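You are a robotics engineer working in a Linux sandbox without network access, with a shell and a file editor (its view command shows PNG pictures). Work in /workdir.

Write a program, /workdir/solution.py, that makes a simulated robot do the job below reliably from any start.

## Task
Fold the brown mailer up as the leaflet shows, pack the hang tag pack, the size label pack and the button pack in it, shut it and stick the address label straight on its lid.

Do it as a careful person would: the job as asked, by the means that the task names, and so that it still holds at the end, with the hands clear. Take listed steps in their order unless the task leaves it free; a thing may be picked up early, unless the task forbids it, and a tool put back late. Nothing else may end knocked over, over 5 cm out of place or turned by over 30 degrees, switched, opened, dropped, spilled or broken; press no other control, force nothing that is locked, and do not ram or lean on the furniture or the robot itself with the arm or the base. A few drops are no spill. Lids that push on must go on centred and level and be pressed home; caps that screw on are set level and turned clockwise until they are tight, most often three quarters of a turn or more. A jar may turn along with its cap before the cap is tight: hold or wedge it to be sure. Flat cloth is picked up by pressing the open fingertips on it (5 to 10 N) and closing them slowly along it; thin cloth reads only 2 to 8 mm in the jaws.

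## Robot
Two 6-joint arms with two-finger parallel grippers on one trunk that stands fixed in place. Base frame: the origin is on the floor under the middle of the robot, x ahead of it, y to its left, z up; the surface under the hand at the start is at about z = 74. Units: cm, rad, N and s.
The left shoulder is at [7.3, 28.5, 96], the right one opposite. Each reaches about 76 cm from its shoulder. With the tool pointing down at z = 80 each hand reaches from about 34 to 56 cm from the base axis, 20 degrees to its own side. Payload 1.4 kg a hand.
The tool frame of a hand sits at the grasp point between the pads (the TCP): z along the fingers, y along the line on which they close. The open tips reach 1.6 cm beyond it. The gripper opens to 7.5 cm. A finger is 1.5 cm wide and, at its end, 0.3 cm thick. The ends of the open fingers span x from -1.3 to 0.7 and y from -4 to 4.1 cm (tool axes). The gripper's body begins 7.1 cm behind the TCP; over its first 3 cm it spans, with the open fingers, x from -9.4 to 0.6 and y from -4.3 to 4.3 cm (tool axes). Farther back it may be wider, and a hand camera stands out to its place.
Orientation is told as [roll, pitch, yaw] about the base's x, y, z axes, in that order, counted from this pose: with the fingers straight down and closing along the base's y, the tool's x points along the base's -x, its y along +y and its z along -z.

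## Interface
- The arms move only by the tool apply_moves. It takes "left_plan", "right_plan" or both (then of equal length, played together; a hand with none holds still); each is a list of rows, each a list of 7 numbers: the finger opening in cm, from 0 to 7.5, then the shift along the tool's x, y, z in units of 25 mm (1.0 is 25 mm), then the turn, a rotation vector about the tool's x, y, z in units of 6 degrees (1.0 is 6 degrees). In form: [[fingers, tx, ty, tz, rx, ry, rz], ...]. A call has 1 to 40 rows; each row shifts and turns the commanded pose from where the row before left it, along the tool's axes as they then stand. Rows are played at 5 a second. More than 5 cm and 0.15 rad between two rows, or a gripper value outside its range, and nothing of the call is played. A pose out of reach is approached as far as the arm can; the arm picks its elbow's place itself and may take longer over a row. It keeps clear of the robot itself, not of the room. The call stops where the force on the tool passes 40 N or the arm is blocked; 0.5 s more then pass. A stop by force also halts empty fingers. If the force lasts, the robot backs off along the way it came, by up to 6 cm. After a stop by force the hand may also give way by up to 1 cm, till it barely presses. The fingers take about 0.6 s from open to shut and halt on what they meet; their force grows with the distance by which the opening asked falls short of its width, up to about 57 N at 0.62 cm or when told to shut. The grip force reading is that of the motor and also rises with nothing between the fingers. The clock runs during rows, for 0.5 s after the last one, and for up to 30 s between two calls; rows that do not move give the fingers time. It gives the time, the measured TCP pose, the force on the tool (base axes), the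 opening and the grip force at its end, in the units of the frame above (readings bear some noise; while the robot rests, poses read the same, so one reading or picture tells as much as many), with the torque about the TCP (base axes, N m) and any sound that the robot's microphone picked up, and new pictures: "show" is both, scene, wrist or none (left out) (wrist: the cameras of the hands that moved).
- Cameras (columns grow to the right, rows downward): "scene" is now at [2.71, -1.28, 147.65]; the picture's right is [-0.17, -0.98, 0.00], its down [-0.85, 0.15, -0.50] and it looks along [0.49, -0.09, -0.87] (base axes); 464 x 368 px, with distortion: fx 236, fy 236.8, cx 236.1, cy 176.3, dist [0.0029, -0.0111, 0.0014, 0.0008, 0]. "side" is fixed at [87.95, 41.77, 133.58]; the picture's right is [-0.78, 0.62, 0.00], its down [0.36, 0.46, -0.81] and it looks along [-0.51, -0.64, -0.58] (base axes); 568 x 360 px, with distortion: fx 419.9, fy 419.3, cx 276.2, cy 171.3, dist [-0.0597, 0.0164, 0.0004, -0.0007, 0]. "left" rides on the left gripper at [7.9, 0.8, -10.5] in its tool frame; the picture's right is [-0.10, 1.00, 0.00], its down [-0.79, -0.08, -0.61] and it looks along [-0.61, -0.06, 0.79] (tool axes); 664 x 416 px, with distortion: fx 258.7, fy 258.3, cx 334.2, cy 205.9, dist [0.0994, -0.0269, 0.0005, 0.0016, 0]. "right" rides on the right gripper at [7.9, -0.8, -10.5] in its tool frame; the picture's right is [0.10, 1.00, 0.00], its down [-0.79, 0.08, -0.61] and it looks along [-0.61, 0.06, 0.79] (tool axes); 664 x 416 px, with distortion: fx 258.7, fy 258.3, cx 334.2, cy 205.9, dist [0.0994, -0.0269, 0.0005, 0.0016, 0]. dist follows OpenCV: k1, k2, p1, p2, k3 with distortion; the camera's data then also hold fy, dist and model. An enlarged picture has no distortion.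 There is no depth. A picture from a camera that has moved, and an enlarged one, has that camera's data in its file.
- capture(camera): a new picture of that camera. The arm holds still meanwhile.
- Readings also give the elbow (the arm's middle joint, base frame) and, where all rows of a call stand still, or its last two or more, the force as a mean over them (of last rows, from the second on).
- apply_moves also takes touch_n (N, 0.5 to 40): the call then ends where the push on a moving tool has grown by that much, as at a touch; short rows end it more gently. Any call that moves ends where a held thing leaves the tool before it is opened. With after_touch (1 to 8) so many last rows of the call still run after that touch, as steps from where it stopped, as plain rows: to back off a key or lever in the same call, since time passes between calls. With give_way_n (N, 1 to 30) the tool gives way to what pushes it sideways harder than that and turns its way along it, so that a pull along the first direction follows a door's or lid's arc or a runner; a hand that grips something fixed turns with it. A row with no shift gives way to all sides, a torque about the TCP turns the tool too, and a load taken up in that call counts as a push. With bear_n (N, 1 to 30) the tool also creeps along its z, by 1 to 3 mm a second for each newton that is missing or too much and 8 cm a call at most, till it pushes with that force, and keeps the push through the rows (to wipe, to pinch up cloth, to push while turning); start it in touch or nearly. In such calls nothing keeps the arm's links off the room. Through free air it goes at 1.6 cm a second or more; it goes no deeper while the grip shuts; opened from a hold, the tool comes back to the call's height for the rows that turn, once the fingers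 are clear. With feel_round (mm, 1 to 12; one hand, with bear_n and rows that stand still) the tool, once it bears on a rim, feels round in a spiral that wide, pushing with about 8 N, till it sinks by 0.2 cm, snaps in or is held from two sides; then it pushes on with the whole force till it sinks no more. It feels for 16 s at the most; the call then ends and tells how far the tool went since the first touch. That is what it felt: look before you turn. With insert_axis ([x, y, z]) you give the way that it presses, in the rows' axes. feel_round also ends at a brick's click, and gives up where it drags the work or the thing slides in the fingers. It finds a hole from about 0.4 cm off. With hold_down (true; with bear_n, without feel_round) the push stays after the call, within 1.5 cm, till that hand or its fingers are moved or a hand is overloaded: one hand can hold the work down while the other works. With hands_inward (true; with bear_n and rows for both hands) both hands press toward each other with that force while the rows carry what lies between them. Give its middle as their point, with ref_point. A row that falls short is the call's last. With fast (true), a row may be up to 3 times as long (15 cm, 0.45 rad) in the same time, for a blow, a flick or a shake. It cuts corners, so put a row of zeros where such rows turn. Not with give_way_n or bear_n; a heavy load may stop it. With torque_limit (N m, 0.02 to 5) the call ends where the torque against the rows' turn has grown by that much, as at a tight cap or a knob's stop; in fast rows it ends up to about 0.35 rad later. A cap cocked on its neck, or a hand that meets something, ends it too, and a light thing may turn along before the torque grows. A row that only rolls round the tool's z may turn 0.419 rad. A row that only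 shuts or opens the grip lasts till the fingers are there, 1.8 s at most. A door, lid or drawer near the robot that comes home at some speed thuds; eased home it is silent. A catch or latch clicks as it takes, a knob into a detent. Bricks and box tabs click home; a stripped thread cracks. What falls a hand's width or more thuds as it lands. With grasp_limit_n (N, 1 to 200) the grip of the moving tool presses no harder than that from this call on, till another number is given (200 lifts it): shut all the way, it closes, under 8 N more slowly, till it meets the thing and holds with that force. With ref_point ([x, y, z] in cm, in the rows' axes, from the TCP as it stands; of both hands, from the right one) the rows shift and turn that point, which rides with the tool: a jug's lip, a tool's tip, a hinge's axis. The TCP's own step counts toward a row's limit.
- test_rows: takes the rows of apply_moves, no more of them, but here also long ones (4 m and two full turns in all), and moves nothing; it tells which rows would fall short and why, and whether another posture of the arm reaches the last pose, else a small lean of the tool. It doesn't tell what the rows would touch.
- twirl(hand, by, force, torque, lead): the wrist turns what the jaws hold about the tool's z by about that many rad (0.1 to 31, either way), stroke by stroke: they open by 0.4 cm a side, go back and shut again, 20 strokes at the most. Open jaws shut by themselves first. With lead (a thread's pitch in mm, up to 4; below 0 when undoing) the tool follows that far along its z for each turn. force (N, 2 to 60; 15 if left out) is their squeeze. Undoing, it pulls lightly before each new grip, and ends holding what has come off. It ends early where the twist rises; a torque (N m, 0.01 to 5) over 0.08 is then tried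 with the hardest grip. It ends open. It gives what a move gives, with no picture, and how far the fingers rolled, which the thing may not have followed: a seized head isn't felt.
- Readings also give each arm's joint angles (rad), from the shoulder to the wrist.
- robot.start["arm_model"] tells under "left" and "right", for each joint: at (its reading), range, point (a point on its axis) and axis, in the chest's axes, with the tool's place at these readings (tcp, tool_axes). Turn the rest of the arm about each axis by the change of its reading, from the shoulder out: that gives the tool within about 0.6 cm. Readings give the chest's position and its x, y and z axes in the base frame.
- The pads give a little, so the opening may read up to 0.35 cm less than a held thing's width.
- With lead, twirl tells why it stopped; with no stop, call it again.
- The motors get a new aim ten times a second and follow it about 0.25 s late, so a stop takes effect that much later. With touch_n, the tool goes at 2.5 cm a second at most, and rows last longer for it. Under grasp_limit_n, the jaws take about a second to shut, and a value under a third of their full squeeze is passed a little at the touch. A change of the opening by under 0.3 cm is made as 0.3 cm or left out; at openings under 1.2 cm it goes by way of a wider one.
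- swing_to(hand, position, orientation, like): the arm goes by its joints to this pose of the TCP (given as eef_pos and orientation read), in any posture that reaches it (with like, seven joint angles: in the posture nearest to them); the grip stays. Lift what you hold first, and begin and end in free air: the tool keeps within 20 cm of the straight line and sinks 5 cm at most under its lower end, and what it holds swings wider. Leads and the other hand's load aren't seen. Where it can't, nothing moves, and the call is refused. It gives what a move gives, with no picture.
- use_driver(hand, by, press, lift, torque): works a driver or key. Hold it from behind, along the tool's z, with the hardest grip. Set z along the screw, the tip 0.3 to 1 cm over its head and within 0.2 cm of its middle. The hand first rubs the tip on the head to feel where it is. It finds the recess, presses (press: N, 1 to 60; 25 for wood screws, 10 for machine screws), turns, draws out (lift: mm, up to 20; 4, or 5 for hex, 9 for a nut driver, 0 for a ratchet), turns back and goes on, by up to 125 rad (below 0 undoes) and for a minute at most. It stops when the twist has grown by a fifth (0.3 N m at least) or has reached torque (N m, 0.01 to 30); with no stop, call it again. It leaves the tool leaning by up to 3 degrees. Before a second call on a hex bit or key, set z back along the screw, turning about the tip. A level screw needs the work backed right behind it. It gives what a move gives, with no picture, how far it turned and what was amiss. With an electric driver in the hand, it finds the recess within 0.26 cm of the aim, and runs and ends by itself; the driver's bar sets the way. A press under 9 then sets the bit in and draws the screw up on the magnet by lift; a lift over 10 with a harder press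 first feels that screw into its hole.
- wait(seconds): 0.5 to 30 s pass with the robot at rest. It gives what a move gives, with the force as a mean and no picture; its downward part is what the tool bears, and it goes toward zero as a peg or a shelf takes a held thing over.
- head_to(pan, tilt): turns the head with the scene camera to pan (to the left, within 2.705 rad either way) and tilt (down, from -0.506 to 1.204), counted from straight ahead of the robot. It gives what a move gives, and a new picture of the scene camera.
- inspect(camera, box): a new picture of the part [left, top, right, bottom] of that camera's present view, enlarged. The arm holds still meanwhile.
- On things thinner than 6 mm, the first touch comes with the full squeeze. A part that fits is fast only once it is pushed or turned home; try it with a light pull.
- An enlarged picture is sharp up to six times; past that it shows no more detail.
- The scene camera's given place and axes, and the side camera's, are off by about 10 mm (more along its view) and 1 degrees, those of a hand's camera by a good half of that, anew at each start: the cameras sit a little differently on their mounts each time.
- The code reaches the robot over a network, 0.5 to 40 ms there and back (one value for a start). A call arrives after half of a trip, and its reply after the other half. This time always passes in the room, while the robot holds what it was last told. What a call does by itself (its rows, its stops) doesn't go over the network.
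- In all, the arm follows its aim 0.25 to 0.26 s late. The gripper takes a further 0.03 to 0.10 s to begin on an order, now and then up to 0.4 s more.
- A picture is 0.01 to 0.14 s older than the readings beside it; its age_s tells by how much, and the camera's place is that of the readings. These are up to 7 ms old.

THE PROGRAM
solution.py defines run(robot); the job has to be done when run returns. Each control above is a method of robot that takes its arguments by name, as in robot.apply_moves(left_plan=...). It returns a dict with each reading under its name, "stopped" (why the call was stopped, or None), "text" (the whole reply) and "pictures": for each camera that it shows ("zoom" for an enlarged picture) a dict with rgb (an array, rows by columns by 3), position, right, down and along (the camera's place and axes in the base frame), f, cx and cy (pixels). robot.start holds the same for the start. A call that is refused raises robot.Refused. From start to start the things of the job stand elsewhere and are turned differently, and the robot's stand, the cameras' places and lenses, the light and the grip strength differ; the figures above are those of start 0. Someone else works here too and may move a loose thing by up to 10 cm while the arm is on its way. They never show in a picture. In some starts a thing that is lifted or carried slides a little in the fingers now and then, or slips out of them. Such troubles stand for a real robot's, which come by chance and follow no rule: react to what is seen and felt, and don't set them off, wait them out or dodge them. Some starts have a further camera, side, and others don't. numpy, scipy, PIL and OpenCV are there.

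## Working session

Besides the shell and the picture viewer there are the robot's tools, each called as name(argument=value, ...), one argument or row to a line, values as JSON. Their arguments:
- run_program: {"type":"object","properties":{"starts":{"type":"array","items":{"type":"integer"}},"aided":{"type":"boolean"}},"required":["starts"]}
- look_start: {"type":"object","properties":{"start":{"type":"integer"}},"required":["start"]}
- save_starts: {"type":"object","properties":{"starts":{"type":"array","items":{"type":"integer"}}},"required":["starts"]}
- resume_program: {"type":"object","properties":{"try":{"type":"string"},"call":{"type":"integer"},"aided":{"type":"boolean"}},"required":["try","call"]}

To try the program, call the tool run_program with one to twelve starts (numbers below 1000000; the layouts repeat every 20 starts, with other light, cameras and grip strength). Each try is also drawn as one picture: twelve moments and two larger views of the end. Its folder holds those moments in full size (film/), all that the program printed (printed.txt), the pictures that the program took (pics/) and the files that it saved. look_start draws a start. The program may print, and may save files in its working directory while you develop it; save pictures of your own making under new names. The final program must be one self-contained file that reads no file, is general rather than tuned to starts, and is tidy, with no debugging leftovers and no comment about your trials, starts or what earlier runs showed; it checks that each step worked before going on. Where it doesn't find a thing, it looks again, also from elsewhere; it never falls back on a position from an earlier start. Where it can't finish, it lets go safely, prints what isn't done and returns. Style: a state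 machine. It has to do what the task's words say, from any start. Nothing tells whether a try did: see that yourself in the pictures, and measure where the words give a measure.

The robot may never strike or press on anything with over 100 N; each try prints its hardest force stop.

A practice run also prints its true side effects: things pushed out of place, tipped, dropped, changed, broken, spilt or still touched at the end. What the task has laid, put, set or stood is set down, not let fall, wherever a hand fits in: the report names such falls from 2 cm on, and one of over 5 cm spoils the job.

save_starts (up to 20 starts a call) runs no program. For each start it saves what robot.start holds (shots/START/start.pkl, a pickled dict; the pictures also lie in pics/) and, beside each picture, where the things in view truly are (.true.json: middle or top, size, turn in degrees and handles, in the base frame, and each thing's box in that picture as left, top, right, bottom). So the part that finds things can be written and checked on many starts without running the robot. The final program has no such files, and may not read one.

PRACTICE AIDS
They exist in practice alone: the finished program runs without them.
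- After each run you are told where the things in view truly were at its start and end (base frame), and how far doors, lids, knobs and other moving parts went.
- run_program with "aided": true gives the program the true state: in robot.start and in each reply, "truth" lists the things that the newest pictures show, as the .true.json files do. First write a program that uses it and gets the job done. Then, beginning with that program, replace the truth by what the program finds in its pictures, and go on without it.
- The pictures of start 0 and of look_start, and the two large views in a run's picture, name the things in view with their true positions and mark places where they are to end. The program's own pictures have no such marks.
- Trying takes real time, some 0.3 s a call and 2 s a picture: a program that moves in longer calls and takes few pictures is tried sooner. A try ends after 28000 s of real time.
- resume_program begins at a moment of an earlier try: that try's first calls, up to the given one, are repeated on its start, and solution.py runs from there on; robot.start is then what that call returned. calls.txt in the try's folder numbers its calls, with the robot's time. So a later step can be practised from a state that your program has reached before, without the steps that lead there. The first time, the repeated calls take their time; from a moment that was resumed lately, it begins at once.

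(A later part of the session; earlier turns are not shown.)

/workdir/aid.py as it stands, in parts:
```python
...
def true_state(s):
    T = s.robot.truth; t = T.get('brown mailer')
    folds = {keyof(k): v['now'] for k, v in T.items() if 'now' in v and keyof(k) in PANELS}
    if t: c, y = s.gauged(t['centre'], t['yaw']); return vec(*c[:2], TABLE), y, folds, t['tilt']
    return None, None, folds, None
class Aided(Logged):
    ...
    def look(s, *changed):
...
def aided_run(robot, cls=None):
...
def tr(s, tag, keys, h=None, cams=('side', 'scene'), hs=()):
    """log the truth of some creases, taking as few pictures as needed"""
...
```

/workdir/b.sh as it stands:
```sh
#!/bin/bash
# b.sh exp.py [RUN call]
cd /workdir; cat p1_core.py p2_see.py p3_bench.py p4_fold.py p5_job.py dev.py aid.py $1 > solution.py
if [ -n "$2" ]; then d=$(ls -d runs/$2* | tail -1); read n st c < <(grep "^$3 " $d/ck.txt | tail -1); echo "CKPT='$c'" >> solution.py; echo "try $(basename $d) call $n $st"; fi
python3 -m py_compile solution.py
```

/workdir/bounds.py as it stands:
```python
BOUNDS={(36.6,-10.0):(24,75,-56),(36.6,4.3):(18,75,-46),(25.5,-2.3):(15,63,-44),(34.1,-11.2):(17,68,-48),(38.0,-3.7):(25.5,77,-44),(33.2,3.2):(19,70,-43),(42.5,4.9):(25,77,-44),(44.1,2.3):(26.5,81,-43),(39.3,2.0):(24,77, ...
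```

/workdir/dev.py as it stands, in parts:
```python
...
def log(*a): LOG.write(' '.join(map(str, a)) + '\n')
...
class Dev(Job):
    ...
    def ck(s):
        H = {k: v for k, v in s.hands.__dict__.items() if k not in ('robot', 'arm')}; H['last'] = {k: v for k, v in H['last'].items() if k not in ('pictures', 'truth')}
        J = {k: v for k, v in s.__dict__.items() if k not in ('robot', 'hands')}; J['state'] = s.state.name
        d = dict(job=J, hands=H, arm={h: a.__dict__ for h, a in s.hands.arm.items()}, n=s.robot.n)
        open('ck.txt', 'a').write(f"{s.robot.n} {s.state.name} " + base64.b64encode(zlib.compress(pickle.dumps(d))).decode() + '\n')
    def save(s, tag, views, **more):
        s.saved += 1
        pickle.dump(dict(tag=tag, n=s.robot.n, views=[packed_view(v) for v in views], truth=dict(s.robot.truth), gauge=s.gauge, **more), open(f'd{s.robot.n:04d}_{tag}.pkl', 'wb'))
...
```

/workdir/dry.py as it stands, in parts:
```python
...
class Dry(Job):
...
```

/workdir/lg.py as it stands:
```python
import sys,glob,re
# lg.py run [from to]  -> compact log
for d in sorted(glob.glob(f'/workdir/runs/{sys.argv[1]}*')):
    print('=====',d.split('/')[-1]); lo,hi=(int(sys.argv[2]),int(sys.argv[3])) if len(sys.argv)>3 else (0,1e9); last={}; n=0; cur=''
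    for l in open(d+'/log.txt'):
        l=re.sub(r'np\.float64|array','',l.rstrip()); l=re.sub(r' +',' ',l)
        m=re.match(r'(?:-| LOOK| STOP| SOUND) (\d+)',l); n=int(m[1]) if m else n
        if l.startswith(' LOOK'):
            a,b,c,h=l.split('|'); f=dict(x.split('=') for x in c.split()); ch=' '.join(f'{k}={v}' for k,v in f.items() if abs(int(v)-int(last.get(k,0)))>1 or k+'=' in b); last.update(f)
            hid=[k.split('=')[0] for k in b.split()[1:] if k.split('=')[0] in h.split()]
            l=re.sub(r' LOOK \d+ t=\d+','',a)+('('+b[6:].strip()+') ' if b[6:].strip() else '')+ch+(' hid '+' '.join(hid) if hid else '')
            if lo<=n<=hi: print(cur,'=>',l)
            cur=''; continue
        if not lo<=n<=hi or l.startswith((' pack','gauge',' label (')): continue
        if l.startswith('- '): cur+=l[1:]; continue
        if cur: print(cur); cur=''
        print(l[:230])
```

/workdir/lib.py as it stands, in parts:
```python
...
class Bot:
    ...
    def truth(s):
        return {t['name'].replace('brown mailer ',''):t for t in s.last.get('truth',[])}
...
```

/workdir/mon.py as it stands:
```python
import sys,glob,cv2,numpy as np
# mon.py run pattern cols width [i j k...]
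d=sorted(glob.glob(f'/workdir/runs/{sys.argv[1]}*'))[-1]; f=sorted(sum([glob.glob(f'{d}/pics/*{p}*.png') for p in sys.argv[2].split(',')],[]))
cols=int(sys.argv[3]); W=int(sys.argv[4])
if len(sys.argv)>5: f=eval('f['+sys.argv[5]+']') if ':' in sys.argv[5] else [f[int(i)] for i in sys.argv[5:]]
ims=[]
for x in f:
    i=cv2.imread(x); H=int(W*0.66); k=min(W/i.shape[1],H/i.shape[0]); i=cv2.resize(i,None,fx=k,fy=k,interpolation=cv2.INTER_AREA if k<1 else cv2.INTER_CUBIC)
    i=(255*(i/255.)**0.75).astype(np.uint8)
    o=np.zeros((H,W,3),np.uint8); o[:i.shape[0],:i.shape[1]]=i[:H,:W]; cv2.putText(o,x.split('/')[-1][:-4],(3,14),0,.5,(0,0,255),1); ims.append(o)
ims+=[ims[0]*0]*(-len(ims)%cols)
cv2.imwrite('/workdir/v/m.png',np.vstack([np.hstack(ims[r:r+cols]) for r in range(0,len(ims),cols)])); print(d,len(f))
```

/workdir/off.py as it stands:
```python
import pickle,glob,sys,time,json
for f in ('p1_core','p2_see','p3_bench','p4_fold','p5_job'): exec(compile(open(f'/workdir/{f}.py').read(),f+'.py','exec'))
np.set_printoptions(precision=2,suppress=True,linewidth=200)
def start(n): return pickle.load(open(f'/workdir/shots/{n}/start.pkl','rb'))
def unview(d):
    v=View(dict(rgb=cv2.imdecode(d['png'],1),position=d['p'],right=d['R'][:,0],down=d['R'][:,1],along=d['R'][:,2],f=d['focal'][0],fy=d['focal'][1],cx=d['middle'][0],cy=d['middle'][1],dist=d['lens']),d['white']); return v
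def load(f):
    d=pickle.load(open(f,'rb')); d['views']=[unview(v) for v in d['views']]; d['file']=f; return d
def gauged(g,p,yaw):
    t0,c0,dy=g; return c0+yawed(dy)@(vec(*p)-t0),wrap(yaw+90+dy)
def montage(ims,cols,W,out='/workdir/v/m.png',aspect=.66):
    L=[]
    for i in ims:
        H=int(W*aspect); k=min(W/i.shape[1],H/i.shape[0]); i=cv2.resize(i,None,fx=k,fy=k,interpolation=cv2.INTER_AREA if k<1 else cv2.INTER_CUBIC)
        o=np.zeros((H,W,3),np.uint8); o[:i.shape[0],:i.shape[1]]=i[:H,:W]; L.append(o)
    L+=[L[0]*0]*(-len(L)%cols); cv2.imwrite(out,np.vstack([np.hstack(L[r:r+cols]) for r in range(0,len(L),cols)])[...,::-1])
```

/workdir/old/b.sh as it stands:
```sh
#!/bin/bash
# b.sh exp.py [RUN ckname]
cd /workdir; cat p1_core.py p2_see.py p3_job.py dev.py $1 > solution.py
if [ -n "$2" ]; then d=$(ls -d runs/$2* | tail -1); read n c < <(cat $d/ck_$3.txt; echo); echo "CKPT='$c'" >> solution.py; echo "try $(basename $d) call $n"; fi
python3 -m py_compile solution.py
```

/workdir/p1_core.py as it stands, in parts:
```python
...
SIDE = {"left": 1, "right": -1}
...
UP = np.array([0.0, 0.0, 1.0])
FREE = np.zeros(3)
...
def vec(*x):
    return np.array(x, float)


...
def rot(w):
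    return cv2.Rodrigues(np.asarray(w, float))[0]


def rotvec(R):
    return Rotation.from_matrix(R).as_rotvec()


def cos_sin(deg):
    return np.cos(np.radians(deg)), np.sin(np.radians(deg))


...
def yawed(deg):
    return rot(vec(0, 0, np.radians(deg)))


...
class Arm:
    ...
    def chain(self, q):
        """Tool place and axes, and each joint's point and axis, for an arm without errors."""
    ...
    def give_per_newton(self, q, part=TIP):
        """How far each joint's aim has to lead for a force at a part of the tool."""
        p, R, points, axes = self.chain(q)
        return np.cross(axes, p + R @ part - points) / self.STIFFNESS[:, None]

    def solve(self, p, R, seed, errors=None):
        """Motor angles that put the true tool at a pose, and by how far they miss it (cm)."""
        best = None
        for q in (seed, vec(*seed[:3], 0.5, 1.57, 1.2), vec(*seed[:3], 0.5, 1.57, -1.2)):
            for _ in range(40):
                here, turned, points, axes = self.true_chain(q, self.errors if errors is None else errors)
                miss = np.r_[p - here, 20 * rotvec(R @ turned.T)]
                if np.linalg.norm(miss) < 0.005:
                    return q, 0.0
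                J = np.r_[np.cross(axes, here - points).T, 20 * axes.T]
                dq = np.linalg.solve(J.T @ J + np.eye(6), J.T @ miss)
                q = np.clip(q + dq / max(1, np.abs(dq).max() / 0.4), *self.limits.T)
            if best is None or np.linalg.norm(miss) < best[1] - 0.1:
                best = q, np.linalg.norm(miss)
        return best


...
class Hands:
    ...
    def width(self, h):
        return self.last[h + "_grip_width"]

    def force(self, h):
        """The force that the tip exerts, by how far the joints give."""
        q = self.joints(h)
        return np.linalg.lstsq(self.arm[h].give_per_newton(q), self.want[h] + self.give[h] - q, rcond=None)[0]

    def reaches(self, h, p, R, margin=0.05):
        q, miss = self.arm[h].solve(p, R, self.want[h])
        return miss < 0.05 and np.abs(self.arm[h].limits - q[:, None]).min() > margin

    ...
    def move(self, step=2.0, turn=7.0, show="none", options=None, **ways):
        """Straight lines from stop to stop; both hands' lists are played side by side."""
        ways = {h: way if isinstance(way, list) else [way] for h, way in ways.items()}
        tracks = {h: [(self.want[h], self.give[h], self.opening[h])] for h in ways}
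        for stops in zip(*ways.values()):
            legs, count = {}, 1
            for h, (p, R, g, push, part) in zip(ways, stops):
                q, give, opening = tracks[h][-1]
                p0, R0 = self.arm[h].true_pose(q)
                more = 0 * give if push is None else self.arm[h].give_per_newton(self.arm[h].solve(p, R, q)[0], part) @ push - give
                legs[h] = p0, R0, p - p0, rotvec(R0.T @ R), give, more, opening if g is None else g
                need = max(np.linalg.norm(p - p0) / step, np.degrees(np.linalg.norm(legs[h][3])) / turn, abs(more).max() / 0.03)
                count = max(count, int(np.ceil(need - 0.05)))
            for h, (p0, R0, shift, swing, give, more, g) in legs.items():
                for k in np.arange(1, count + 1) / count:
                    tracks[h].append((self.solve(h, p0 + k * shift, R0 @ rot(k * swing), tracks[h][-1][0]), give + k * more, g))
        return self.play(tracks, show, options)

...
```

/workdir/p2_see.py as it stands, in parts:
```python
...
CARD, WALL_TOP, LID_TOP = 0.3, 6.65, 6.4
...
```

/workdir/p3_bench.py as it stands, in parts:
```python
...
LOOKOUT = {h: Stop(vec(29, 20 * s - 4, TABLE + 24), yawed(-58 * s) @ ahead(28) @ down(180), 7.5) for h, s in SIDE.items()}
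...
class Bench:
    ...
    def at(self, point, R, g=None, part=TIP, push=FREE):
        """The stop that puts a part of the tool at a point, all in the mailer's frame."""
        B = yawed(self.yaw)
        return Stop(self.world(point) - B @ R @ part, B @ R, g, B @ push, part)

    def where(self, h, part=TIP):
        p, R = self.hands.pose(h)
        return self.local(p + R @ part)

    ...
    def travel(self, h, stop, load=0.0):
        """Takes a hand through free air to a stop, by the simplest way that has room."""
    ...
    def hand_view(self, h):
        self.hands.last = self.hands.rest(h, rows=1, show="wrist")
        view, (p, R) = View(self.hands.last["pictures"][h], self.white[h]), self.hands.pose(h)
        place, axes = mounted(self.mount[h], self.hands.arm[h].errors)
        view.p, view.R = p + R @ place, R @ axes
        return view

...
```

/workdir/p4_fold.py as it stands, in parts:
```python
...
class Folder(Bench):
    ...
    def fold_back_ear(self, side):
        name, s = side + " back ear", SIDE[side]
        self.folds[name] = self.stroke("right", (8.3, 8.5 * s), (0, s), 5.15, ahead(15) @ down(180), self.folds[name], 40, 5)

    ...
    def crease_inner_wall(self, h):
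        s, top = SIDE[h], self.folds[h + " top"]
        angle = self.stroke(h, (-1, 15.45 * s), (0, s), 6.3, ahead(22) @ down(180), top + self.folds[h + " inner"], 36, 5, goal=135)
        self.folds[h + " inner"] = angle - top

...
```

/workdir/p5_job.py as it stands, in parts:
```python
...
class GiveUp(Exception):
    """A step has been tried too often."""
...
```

resume_program(
  try="093_start9",
  call=668,
  aided=true,
)

```text
start 9: the program ran to its end; ended at 1015 s after 60 calls; force stops 0; side effects: parcel left back ear is still touched; parcel right side is still touched; parcel right roll is still touched; picture: runs/094_start9/film.png
truly, at the start (base frame, cm): brown mailer middle [39.2, 0.7, 74.1], turned -84.0 degrees; hang tag pack middle [48.7, -31.8, 74.8], turned 155.0 degrees; brown mailer inside top [39.6, 0.7, 74.3], turned -84.0 degrees; size label pack middle [55.3, -17.5, 74.8], turned -117.0 degrees; button pack middle [30.2, -20.9, 74.8], turned -93.0 degrees; address label middle [50.1, 25.4, 81.5], turned -56.0 degrees; brown mailer left front ear middle [29.4, 10.7, 74.1], turned to -0.0 degrees (shut 90.0, open 0.0); brown mailer left outer wall middle [37.9, 12.6, 74.1], turned to -0.0 degrees (shut 90.0, open 0.0); brown mailer left wall top middle [37.5, 16.1, 74.1], turned to 0.0 degrees (shut 90.0, open 0.0); brown mailer right inner wall middle [41.2, -18.1, 74.1], turned to 0.0 degrees (shut 90.0, open 0.0); brown mailer front wall middle [30.4, -0.2, 74.1], turned to 0.0 degrees (shut 90.0, open 0.0); brown mailer left inner wall middle [37.1, 19.5, 74.1], turned to 0.0 degrees (shut 90.0, open 0.0); brown mailer right front ear middle [31.7, -11.2, 74.1], turned to -0.0 degrees (shut 90.0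, open 0.0); brown mailer right wall top middle [40.8, -14.7, 74.1], turned to 0.0 degrees (shut 90.0, open 0.0); brown mailer right outer wall middle [40.4, -11.2, 74.1], turned to -0.0 degrees (shut 90.0, open 0.0); brown mailer left back ear middle [46.6, 12.5, 74.1], turned to 0.0 degrees (shut 90.0, open 0.0)
truly, at the end (base frame, cm): brown mailer middle [36.0, -5.3, 74.2], turned -86.0 degrees; hang tag pack middle [51.1, -35.3, 74.8], turned 176.0 degrees; brown mailer inside top [36.4, -5.3, 74.3], turned -86.0 degrees; size label pack middle [25.4, -35.0, 74.8], turned -4.0 degrees; button pack middle [53.0, -28.4, 74.8], turned -91.0 degrees; address label middle [50.1, 25.4, 81.5], turned -56.0 degrees; brown mailer right back ear middle [39.9, -13.5, 77.3], turned to 89.5 degrees (shut 90.0, open 0.0); brown mailer right inner wall middle [36.6, -13.5, 77.4], turned to 93.2 degrees (shut 90.0, open 0.0); brown mailer left back ear middle [38.6, 3.4, 77.3], turned to 89.6 degrees (shut 90.0, open 0.0); brown mailer right outer wall middle [36.7, -14.1, 77.3], turned to 89.6 degrees (shut 90.0, open 0.0); brown mailer right wall top middle [36.6, -13.8, 80.5], turned to 87.2 degrees (shut 90.0, open 0.0); brown mailer left outer wall middle [35.1, 5.9, 76.2], turned to 40.2 degrees (shut 90.0, open 0.0); brown mailer right front ear middle [33.2, -14.1, 77.4], turned to 89.5 degrees (shut 90.0, open 0.0); brown mailer left front ear middle [31.8, 3.2, 77.4], turned to 83.7 degrees (shut 90.0, open 0.0); brown mailer left wall top middle [34.9, 8.6, 78.5], turned to -0.6 degrees (shut 90.0, open 0.0); brown mailer left inner wall middle [34.8, 9.4, 81.7], turned to 39.9 degrees (shut 90.0, open 0.0)
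truly, parts that move: brown mailer left front ear turns from 90 (shut) to 0 (open) degrees: -0 at the start, -28 to 89.1 on the way, 83.7 at the end; brown mailer left outer wall turns from 90 (shut) to 0 (open) degrees: -0 at the start, -0.2 to 88.2 on the way, 40.2 at the end; brown mailer left wall top turns from 90 (shut) to 0 (open) degrees: 0 at the start, -0.7 to 10.5 on the way, -0.6 at the end; brown mailer right inner wall turns from 90 (shut) to 0 (open) degrees: 0 at the start, -0.2 to 132.2 on the way, 93.2 at the end; brown mailer front wall turns from 90 (shut) to 0 (open) degrees: 0 at the start, 0 to 147.3 on the way, 81.2 at the end; brown mailer left inner wall turns from 90 (shut) to 0 (open) degrees: 0 at the start, -0.1 to 97.5 on the way, 39.9 at the end; brown mailer right front ear turns from 90 (shut) to 0 (open) degrees: -0 at the start, -28 to 102.1 on the way, 89.5 at the end; brown mailer right wall top turns from 90 (shut) to 0 (open) degrees: 0 at the start, -1.6 to 87.2 on the way, 87.2 at the end
```

```bash
cd /workdir; python3 lg.py 094; python3 mon.py 094 zoom,right 3 560 -6:
```

```text
===== 094_start9
 668 hold_back_up 683 roll_wall right
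 STOP 688 stopped in row 7 (right hand): the held thing left the tool; the commanded pose is now the measured one
 TR 694 start ro=90.4 rt=50.4 ri=123.5 front=? back=? rbe=90.0 rfe=89.9 box [37.1 -3.9] 5 0 | r g=1.34 gf=6 tip=[ 4.29 -7.94 2.96] f=[-5. -0. -7.] read=[ 2. -2. 9.]
 TR 698 F12 g0 lim4 clicks0 ro=90.4 rt=53.3 ri=121.7 box [37. -3.9] 5 0 | r g=1.25 gf=2 tip=[ 4.14 -7.89 2.59] f=[-0. -1. -7.] read=[ 0. -1. 11.]
 TR 700 F17 g0 lim4 clicks0 ro=90.4 rt=59.3 ri=120.3 box [37. -3.9] 5 0 | r g=0.90 gf=18 tip=[ 4.11 -8.09 2.54] f=[ 2. -0. -14.] read=[ 1. -1. 17.]
 TR 702 F21 g0 lim4 clicks0 ro=90.4 rt=60.3 ri=119.3 box [37. -3.9] 5 0 | r g=0.90 gf=17 tip=[ 4.01 -8.18 2.47] f=[ 4. -1. -18.] read=[ 0. -0. 23.]
 TR 704 F24 g0 lim4 clicks0 ro=90.4 rt=61.1 ri=118.6 box [37. -3.9] 5 0 | r g=0.90 gf=17 tip=[ 3.78 -8.37 2.27] f=[ 4. -1. -20.] read=[ 1. -2. 27.]
 TR 710 F24 g1.3 lim200 clicks0 ro=89.6 rt=69.9 ri=106.1 box [37. -3.9] 5 0 | r g=1.28 gf=0 tip=[ 3.87 -8.28 2.3 ] f=[ 2. -1. -19.] read=[-0. 0. 24.]
 TR 712 F24 g0 lim10 clicks0 ro=89.6 rt=69.9 ri=106.2 box [37. -3.9] 5 0 | r g=1.22 gf=6 tip=[ 3.83 -8.33 2.2 ] f=[ 2. -1. -19.] read=[-1. -0. 27.]
 TR 714 F24 g0 lim25 clicks0 ro=89.8 rt=69.6 ri=108.8 box [37. -3.9] 5 0 | r g=0.99 gf=20 tip=[ 3.77 -8.42 2.12] f=[ 3. -1. -19.] read=[-0. 0. 28.]
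 TR 716 F24 g1.3 lim200 clicks0 ro=90.1 rt=69.6 ri=108.8 box [37. -4.] 5 0 | r g=1.31 gf=1 tip=[ 4.08 -8.36 2.49] f=[ 2. -1. -20.] read=[-3. -1. 25.]
 TR 718 F10 g1.3 lim200 clicks0 ro=89.8 rt=69.6 ri=108.8 box [37. -4.] 5 0 | r g=1.28 gf=0 tip=[ 4.54 -8. 3. ] f=[ 0. -1. -9.] read=[-0. 0. 11.]
 TR 720 F10 g0 lim25 clicks0 ro=89.9 rt=71.1 ri=109.0 box [37. -4.] 5 0 | r g=0.90 gf=30 tip=[ 4.56 -8.12 3. ] f=[ 1. -0. -8.] read=[ 1. 0. 10.]
 TR 722 F20 g0 lim25 clicks0 ro=89.9 rt=71.4 ri=108.7 box [37. -4.] 5 0 | r g=0.90 gf=29 tip=[ 4.39 -8.3 2.86] f=[ 3. -1. -16.] read=[-0. 1. 20.]
 TR 724 F27 g0 lim25 clicks0 ro=89.9 rt=71.7 ri=108.4 box [37. -4.] 5 0 | r g=0.90 gf=29 tip=[ 3.96 -8.54 2.38] f=[ 3. -1. -21.] read=[ 1. 0. 27.]
 TR 726 F27 g0 lim4 clicks0 ro=89.8 rt=72.2 ri=108.0 box [37. -4.] 5 0 | r g=0.86 gf=29 tip=[ 3.95 -8.57 2.4 ] f=[ 3. -1. -22.] read=[ 2. 1. 29.]
 SOUND 727 heard: click, click
 TR 728 F27 g1.3 lim200 clicks2 ro=89.6 rt=87.2 ri=93.2 box [37. -4.] 5 0 | r g=1.28 gf=0 tip=[ 4.15 -8.39 2.52] f=[ 1. -1. -20.] read=[ 0. -1. 24.]
PRINT Gave up x. Not done: locking the side walls; packing the packs; folding the lid's wings; shutting the lid; sticking the label on
label in box frame [16.21 29.64 7.5 ] 30.0 0
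END SIDE_WALLS 728 1015.2
/workdir/runs/094_start9 6
```

```bash
cd /workdir
cat >> off.py <<'E'
import zlib,base64
def ckpt(run,call=None):
    L=[l.split() for l in open(sorted(glob.glob(f'/workdir/runs/{run}*'))[-1]+'/ck.txt')]
    l=[x for x in L if call is None or int(x[0])<=call][-1]; return pickle.loads(zlib.decompress(base64.b64decode(l[2])))
E
cat > t.py <<'E'
import sys; sys.argv=sys.argv[:1]
from dry import *
j=Dry(9); d=ckpt('093_start9',224)
for h in SIDE: j.hands.arm[h].errors=d['arm'][h]['errors']
j.centre,j.yaw=d['job']['centre'],d['job']['yaw']; j.packs={}
pl=j.hands.play
def play(tr,*a):
    for h,t in tr.items():
        A=j.hands.arm[h]; q,gv,g=t[-1]; p0,R0=A.chain(q)[:2]; p1,R1=A.chain(q+gv)[:2]
        if gv.any(): print(h,len(t)-1,'q',np.degrees(q).round(0),'give',np.degrees(gv).round(1),'lead',(p1-p0).round(1),'%.0f'%np.degrees(np.linalg.norm(rotvec(R1@R0.T))),'g %.1f'%g)
    return pl(tr,*a)
j.hands.play=play
print(np.degrees(j.hands.arm['right'].limits).T.round())
j.robot.held=6.8
for f in (lambda:j.fold_back_ear('left'),lambda:j.fold_back_ear('right'),j.raise_front,lambda:j.crease_inner_wall('left'),lambda:j.crease_inner_wall('right')): f(); print()
E
python3 t.py
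```

```text
[[-148.  -88.    2.  -88.    2. -118.]
 [ 173.  118.  175.   88.  178.  118.]]
right 7 q [ 43.  70.  44.  60. 102.  40.] give [ 0.   5.3  2.4 -2.2 -2.7  1. ] lead [-2.4 -1.  -5.5] 6 g 7.5
right 5 q [ 42.  70.  45.  60. 102.  40.] give [-1.6  5.8  3.2  1.4  0.9 -0.3] lead [-2.4 -4.3 -5.8] 11 g 2.8
right 7 q [29. 48. 98.  2. 65. 42.] give [-1.6  5.6  3.7  6.8  8.8 -3.2] lead [-4.3 -6.4 -7.7] 18 g 4.8
right 11 q [ 42.  66.  52.  54. 100.  40.] give [ 0.   5.3  2.5 -1.6 -2.2  0.8] lead [-2.5 -1.3 -5.4] 7 g 7.5

right 6 q [ 18.  42. 101.  26.  92.  18.] give [ 0.   4.4  2.4  1.   3.4 -0.7] lead [-3.4 -2.2 -3.5] 9 g 7.5
right 5 q [ 18.  42. 101.  26.  92.  18.] give [ 1.5  4.2  2.  -0.6 -1.3  0.6] lead [-3.1  0.5 -3.3] 6 g 2.8
right 7 q [ 35.  64.  63.  68. 131.  32.] give [ 1.6  4.   1.  -7.8 -9.5  3.4] lead [-1.4  3.6 -5.5] 10 g 4.8
right 11 q [20. 42. 99. 28. 95. 18.] give [ 0.   4.5  2.4  0.8  2.6 -0.5] lead [-3.3 -2.  -3.5] 8 g 7.5

right 6 q [ 39.  20. 141.   3.  73. -49.] give [ 0.   3.3  2.3  3.9 -0.4  1.2] lead [-3.9 -2.9 -2. ] 10 g 7.5
right 5 q [ 39.  20. 141.   4.  73. -50.] give [-0.8  2.6  0.8 -0.3  2.7 -0.2] lead [-0.4 -1.8 -1.4] 4 g 1.7
right 10 q [ 25.  56.  84.  76.  50. -68.] give [ -0.8   2.5  -0.5 -12.5   5.5  -3.4] lead [ 4.  -0.4 -4.8] 14 g 5.1
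right 12 q [ 38.  21. 139.   8.  71. -50.] give [0.  3.3 2.2 3.3 0.2 0.9] lead [-3.5 -2.7 -1.9] 9 g 7.5

left 7 q [ 35.  21. 138.  -5.  99.  34.] give [ 0.   3.9  2.8  6.   2.1 -1.8] lead [-4.7  4.1 -3.3] 13 g 7.5
left 5 q [ 35.  21. 137.  -4.  99.  34.] give [ 1.1  3.4  1.8  3.  -1.8 -0.5] lead [-3.8  1.4 -2.7] 9 g 1.6
left 9 q [ 51.  43. 101.  44. 128.  50.] give [ 1.1  3.1  0.5 -6.7 -7.8  2.3] lead [-1.4 -2.8 -3.5] 9 g 5.2
left 9 q [ 36.  21. 135.  -1. 102.  35.] give [ 0.   3.9  2.8  5.6  1.5 -1.6] lead [-4.5  4.  -3.2] 13 g 7.5

right 5 q [ 10.  21. 140.   0.  91.   9.] give [ 0.   3.1  2.   2.4  3.1 -1. ] lead [-3.6 -1.6 -1.9] 8 g 7.5
right 5 q [ 10.  21. 140.   0.  91.  10.] give [ 1.1  3.   1.7  1.6 -1.7  0.3] lead [-3.3  0.5 -1.8] 7 g 1.6
right 6 q [ 33.  33. 122.  27. 132.  24.] give [  1.2   2.6   0.5  -5.1 -10.2   3. ] lead [-1.   3.3 -3.3] 11 g 5.2
right 10 q [ 12.  21. 140.   2.  95.  10.] give [ 0.   3.1  2.   2.3  2.3 -0.8] lead [-3.6 -1.5 -1.9] 8 g 7.5
```

```bash
cd /workdir; python3 - <<'E'
s=open('p1_core.py').read()
s=s.replace('''    def solve(self, p, R, seed, errors=None):''','''    def give(self, q, part, push):
        """The lead for a push, kept short of what the robot takes for a blocked arm."""
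        give = self.give_per_newton(q, part) @ push
        (p0, R0), (p1, R1) = self.chain(q)[:2], self.chain(q + give)[:2]
        return give / max(1, np.linalg.norm(p1 - p0) / 9, np.linalg.norm(rotvec(R1 @ R0.T)) / 0.27)

    def solve(self, p, R, seed, errors=None):''')
s=s.replace("self.arm[h].give_per_newton(self.arm[h].solve(p, R, q)[0], part) @ push - give","self.arm[h].give(self.arm[h].solve(p, R, q)[0], part, push) - give")
open('p1_core.py','w').write(s)
E
cat > x.py <<'E'
class X(Aided):
    def stroke(self, h, crease, out, length, R, angle, most_lean, squeeze, goal=168):
        hands, crease, out = self.hands, vec(*crease, CARD), vec(*out, 0)
        side, axis, press = -np.sign(R[:, 1] @ out), np.cross(out, UP), -self.PRESS * UP
        inward = self.INW * out
        def stand(lean, g, push=FREE, up=0.0, asked=None):
            return self.at(foot + up * UP, rot(axis * np.radians(lean)) @ R, asked or g, vec(0.6, side * g / 2, 1.6), push)
        def footing(g):
            return vec(*self.where(h, vec(0.6, side * g / 2, 1.6))[:2], CARD)
        def T(tag, pic=True):
            g = hands.width(h); A, B = (self.where(h, vec(0.6, k * side * g / 2, 1.6)) for k in (1, -1)); f = {}
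            if pic:
                self.robot.truth.clear(); self.robot.capture(camera=h); f = true_state(self)[2]
            d = B - A; F = hands.force(h) @ yawed(self.yaw)
            log(f"    {tag:6s} g={g:.2f} gf={hands.last[h + '_grasp_force']:.0f} A={(A - crease) @ out:.2f},{A[2]:.2f} B={(B - crease) @ out:.2f},{B[2]:.2f} lean={np.degrees(np.arctan2(d[2], d @ out)):.1f} f={F @ out:.0f},{F[2]:.0f}", ' '.join(f"{f[k]:.0f}" if k in f else '?' for k in self.K) if pic else '')
            self.folds.update({k: f[k] for k in self.K if k in f})
        reach, height = length * vec(*cos_sin(angle))
        foot = crease - min(6.9 - reach, length + 0.3) * out
        while most_lean > 10 and not hands.reaches(h, *stand(most_lean, 3)[:2], 0.08):
            most_lean -= 2
        self.travel(h, stand(-4.5, 7.5, up=height + 3))
        self.move(h, [stand(-4.5, 7.5, up=0.9), stand(-4.5, 7.5), stand(-4.5, 7.5, press)])
        T('press', False)
        foot = footing(7.5)
        behind = (crease - foot) @ out
        self.move(h, [stand(a, 7.2, press - k * inward, asked=behind + 1) for a, k in zip(np.linspace(-4.5, -1, 9), (0.3, 0.6, 1, 1, 1, 1, 1, 1, 1))], options=dict(grasp_limit_n=squeeze))
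        T('caught')
        if hands.width(h) < behind + 0.7 * length: lean = 0
        else:
            base = hands.width(h) - reach
            for leans in (np.linspace(1, most_lean / 2, 5), np.linspace(most_lean / 2, most_lean, 5)):
                spans = [base * c + np.sqrt(max(1, length ** 2 - (base * s + height) ** 2)) for c, s in map(cos_sin, leans)]
                self.move(h, [stand(a, g, press - inward, asked=g - 1.5) for a, g in zip(leans, spans)], turn=8.2)
                T('lean')
            lean = most_lean
        foot, g = footing(hands.width(h)), hands.width(h)
        self.move(h, [stand(lean * (1 - k / 5), g + (7.5 - g) * min(k, 4) / 4, press) for k in range(1, 6)], options=dict(grasp_limit_n=200))
        foot = footing(7.5)
        self.move(h, [stand(0, 7.5, press), stand(0, 7.5), stand(0, 7.5, up=1), stand(0, 7.5, up=length + 2.5)])
        T('rest'); self.save('glance', [self.hand_view(h)], centre=self.centre, yaw=self.yaw, folds=dict(self.folds), changed=self.K, hand=h)
        c, y, f, _ = true_state(self)
        if c is not None: log('    box', c[:2].round(1), round(y)); self.centre, self.yaw = c, y
        return sum(self.folds[k] for k in self.K)
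    def do_back_ears(s):
        s.PRESS, s.INW = 13, 4
        for h in s.BOTH:
            for i in range(3):
                s.K = [h + ' top', h + ' inner']
                if s.folds[h + ' inner'] < 31: s.crease_inner_wall(h)
            s.travel(h, LOOKOUT[h])
        s.look()
        for h in s.BOTH:
            for i in range(2):
                s.K = [h + ' back ear']
                if s.folds[h + ' back ear'] < 31: s.fold_back_ear(h)
        s.look()
        raise GiveUp('x')
def run(robot): aided_run(robot, X)
E
./b.sh x.py
```

```text
(no output)
```

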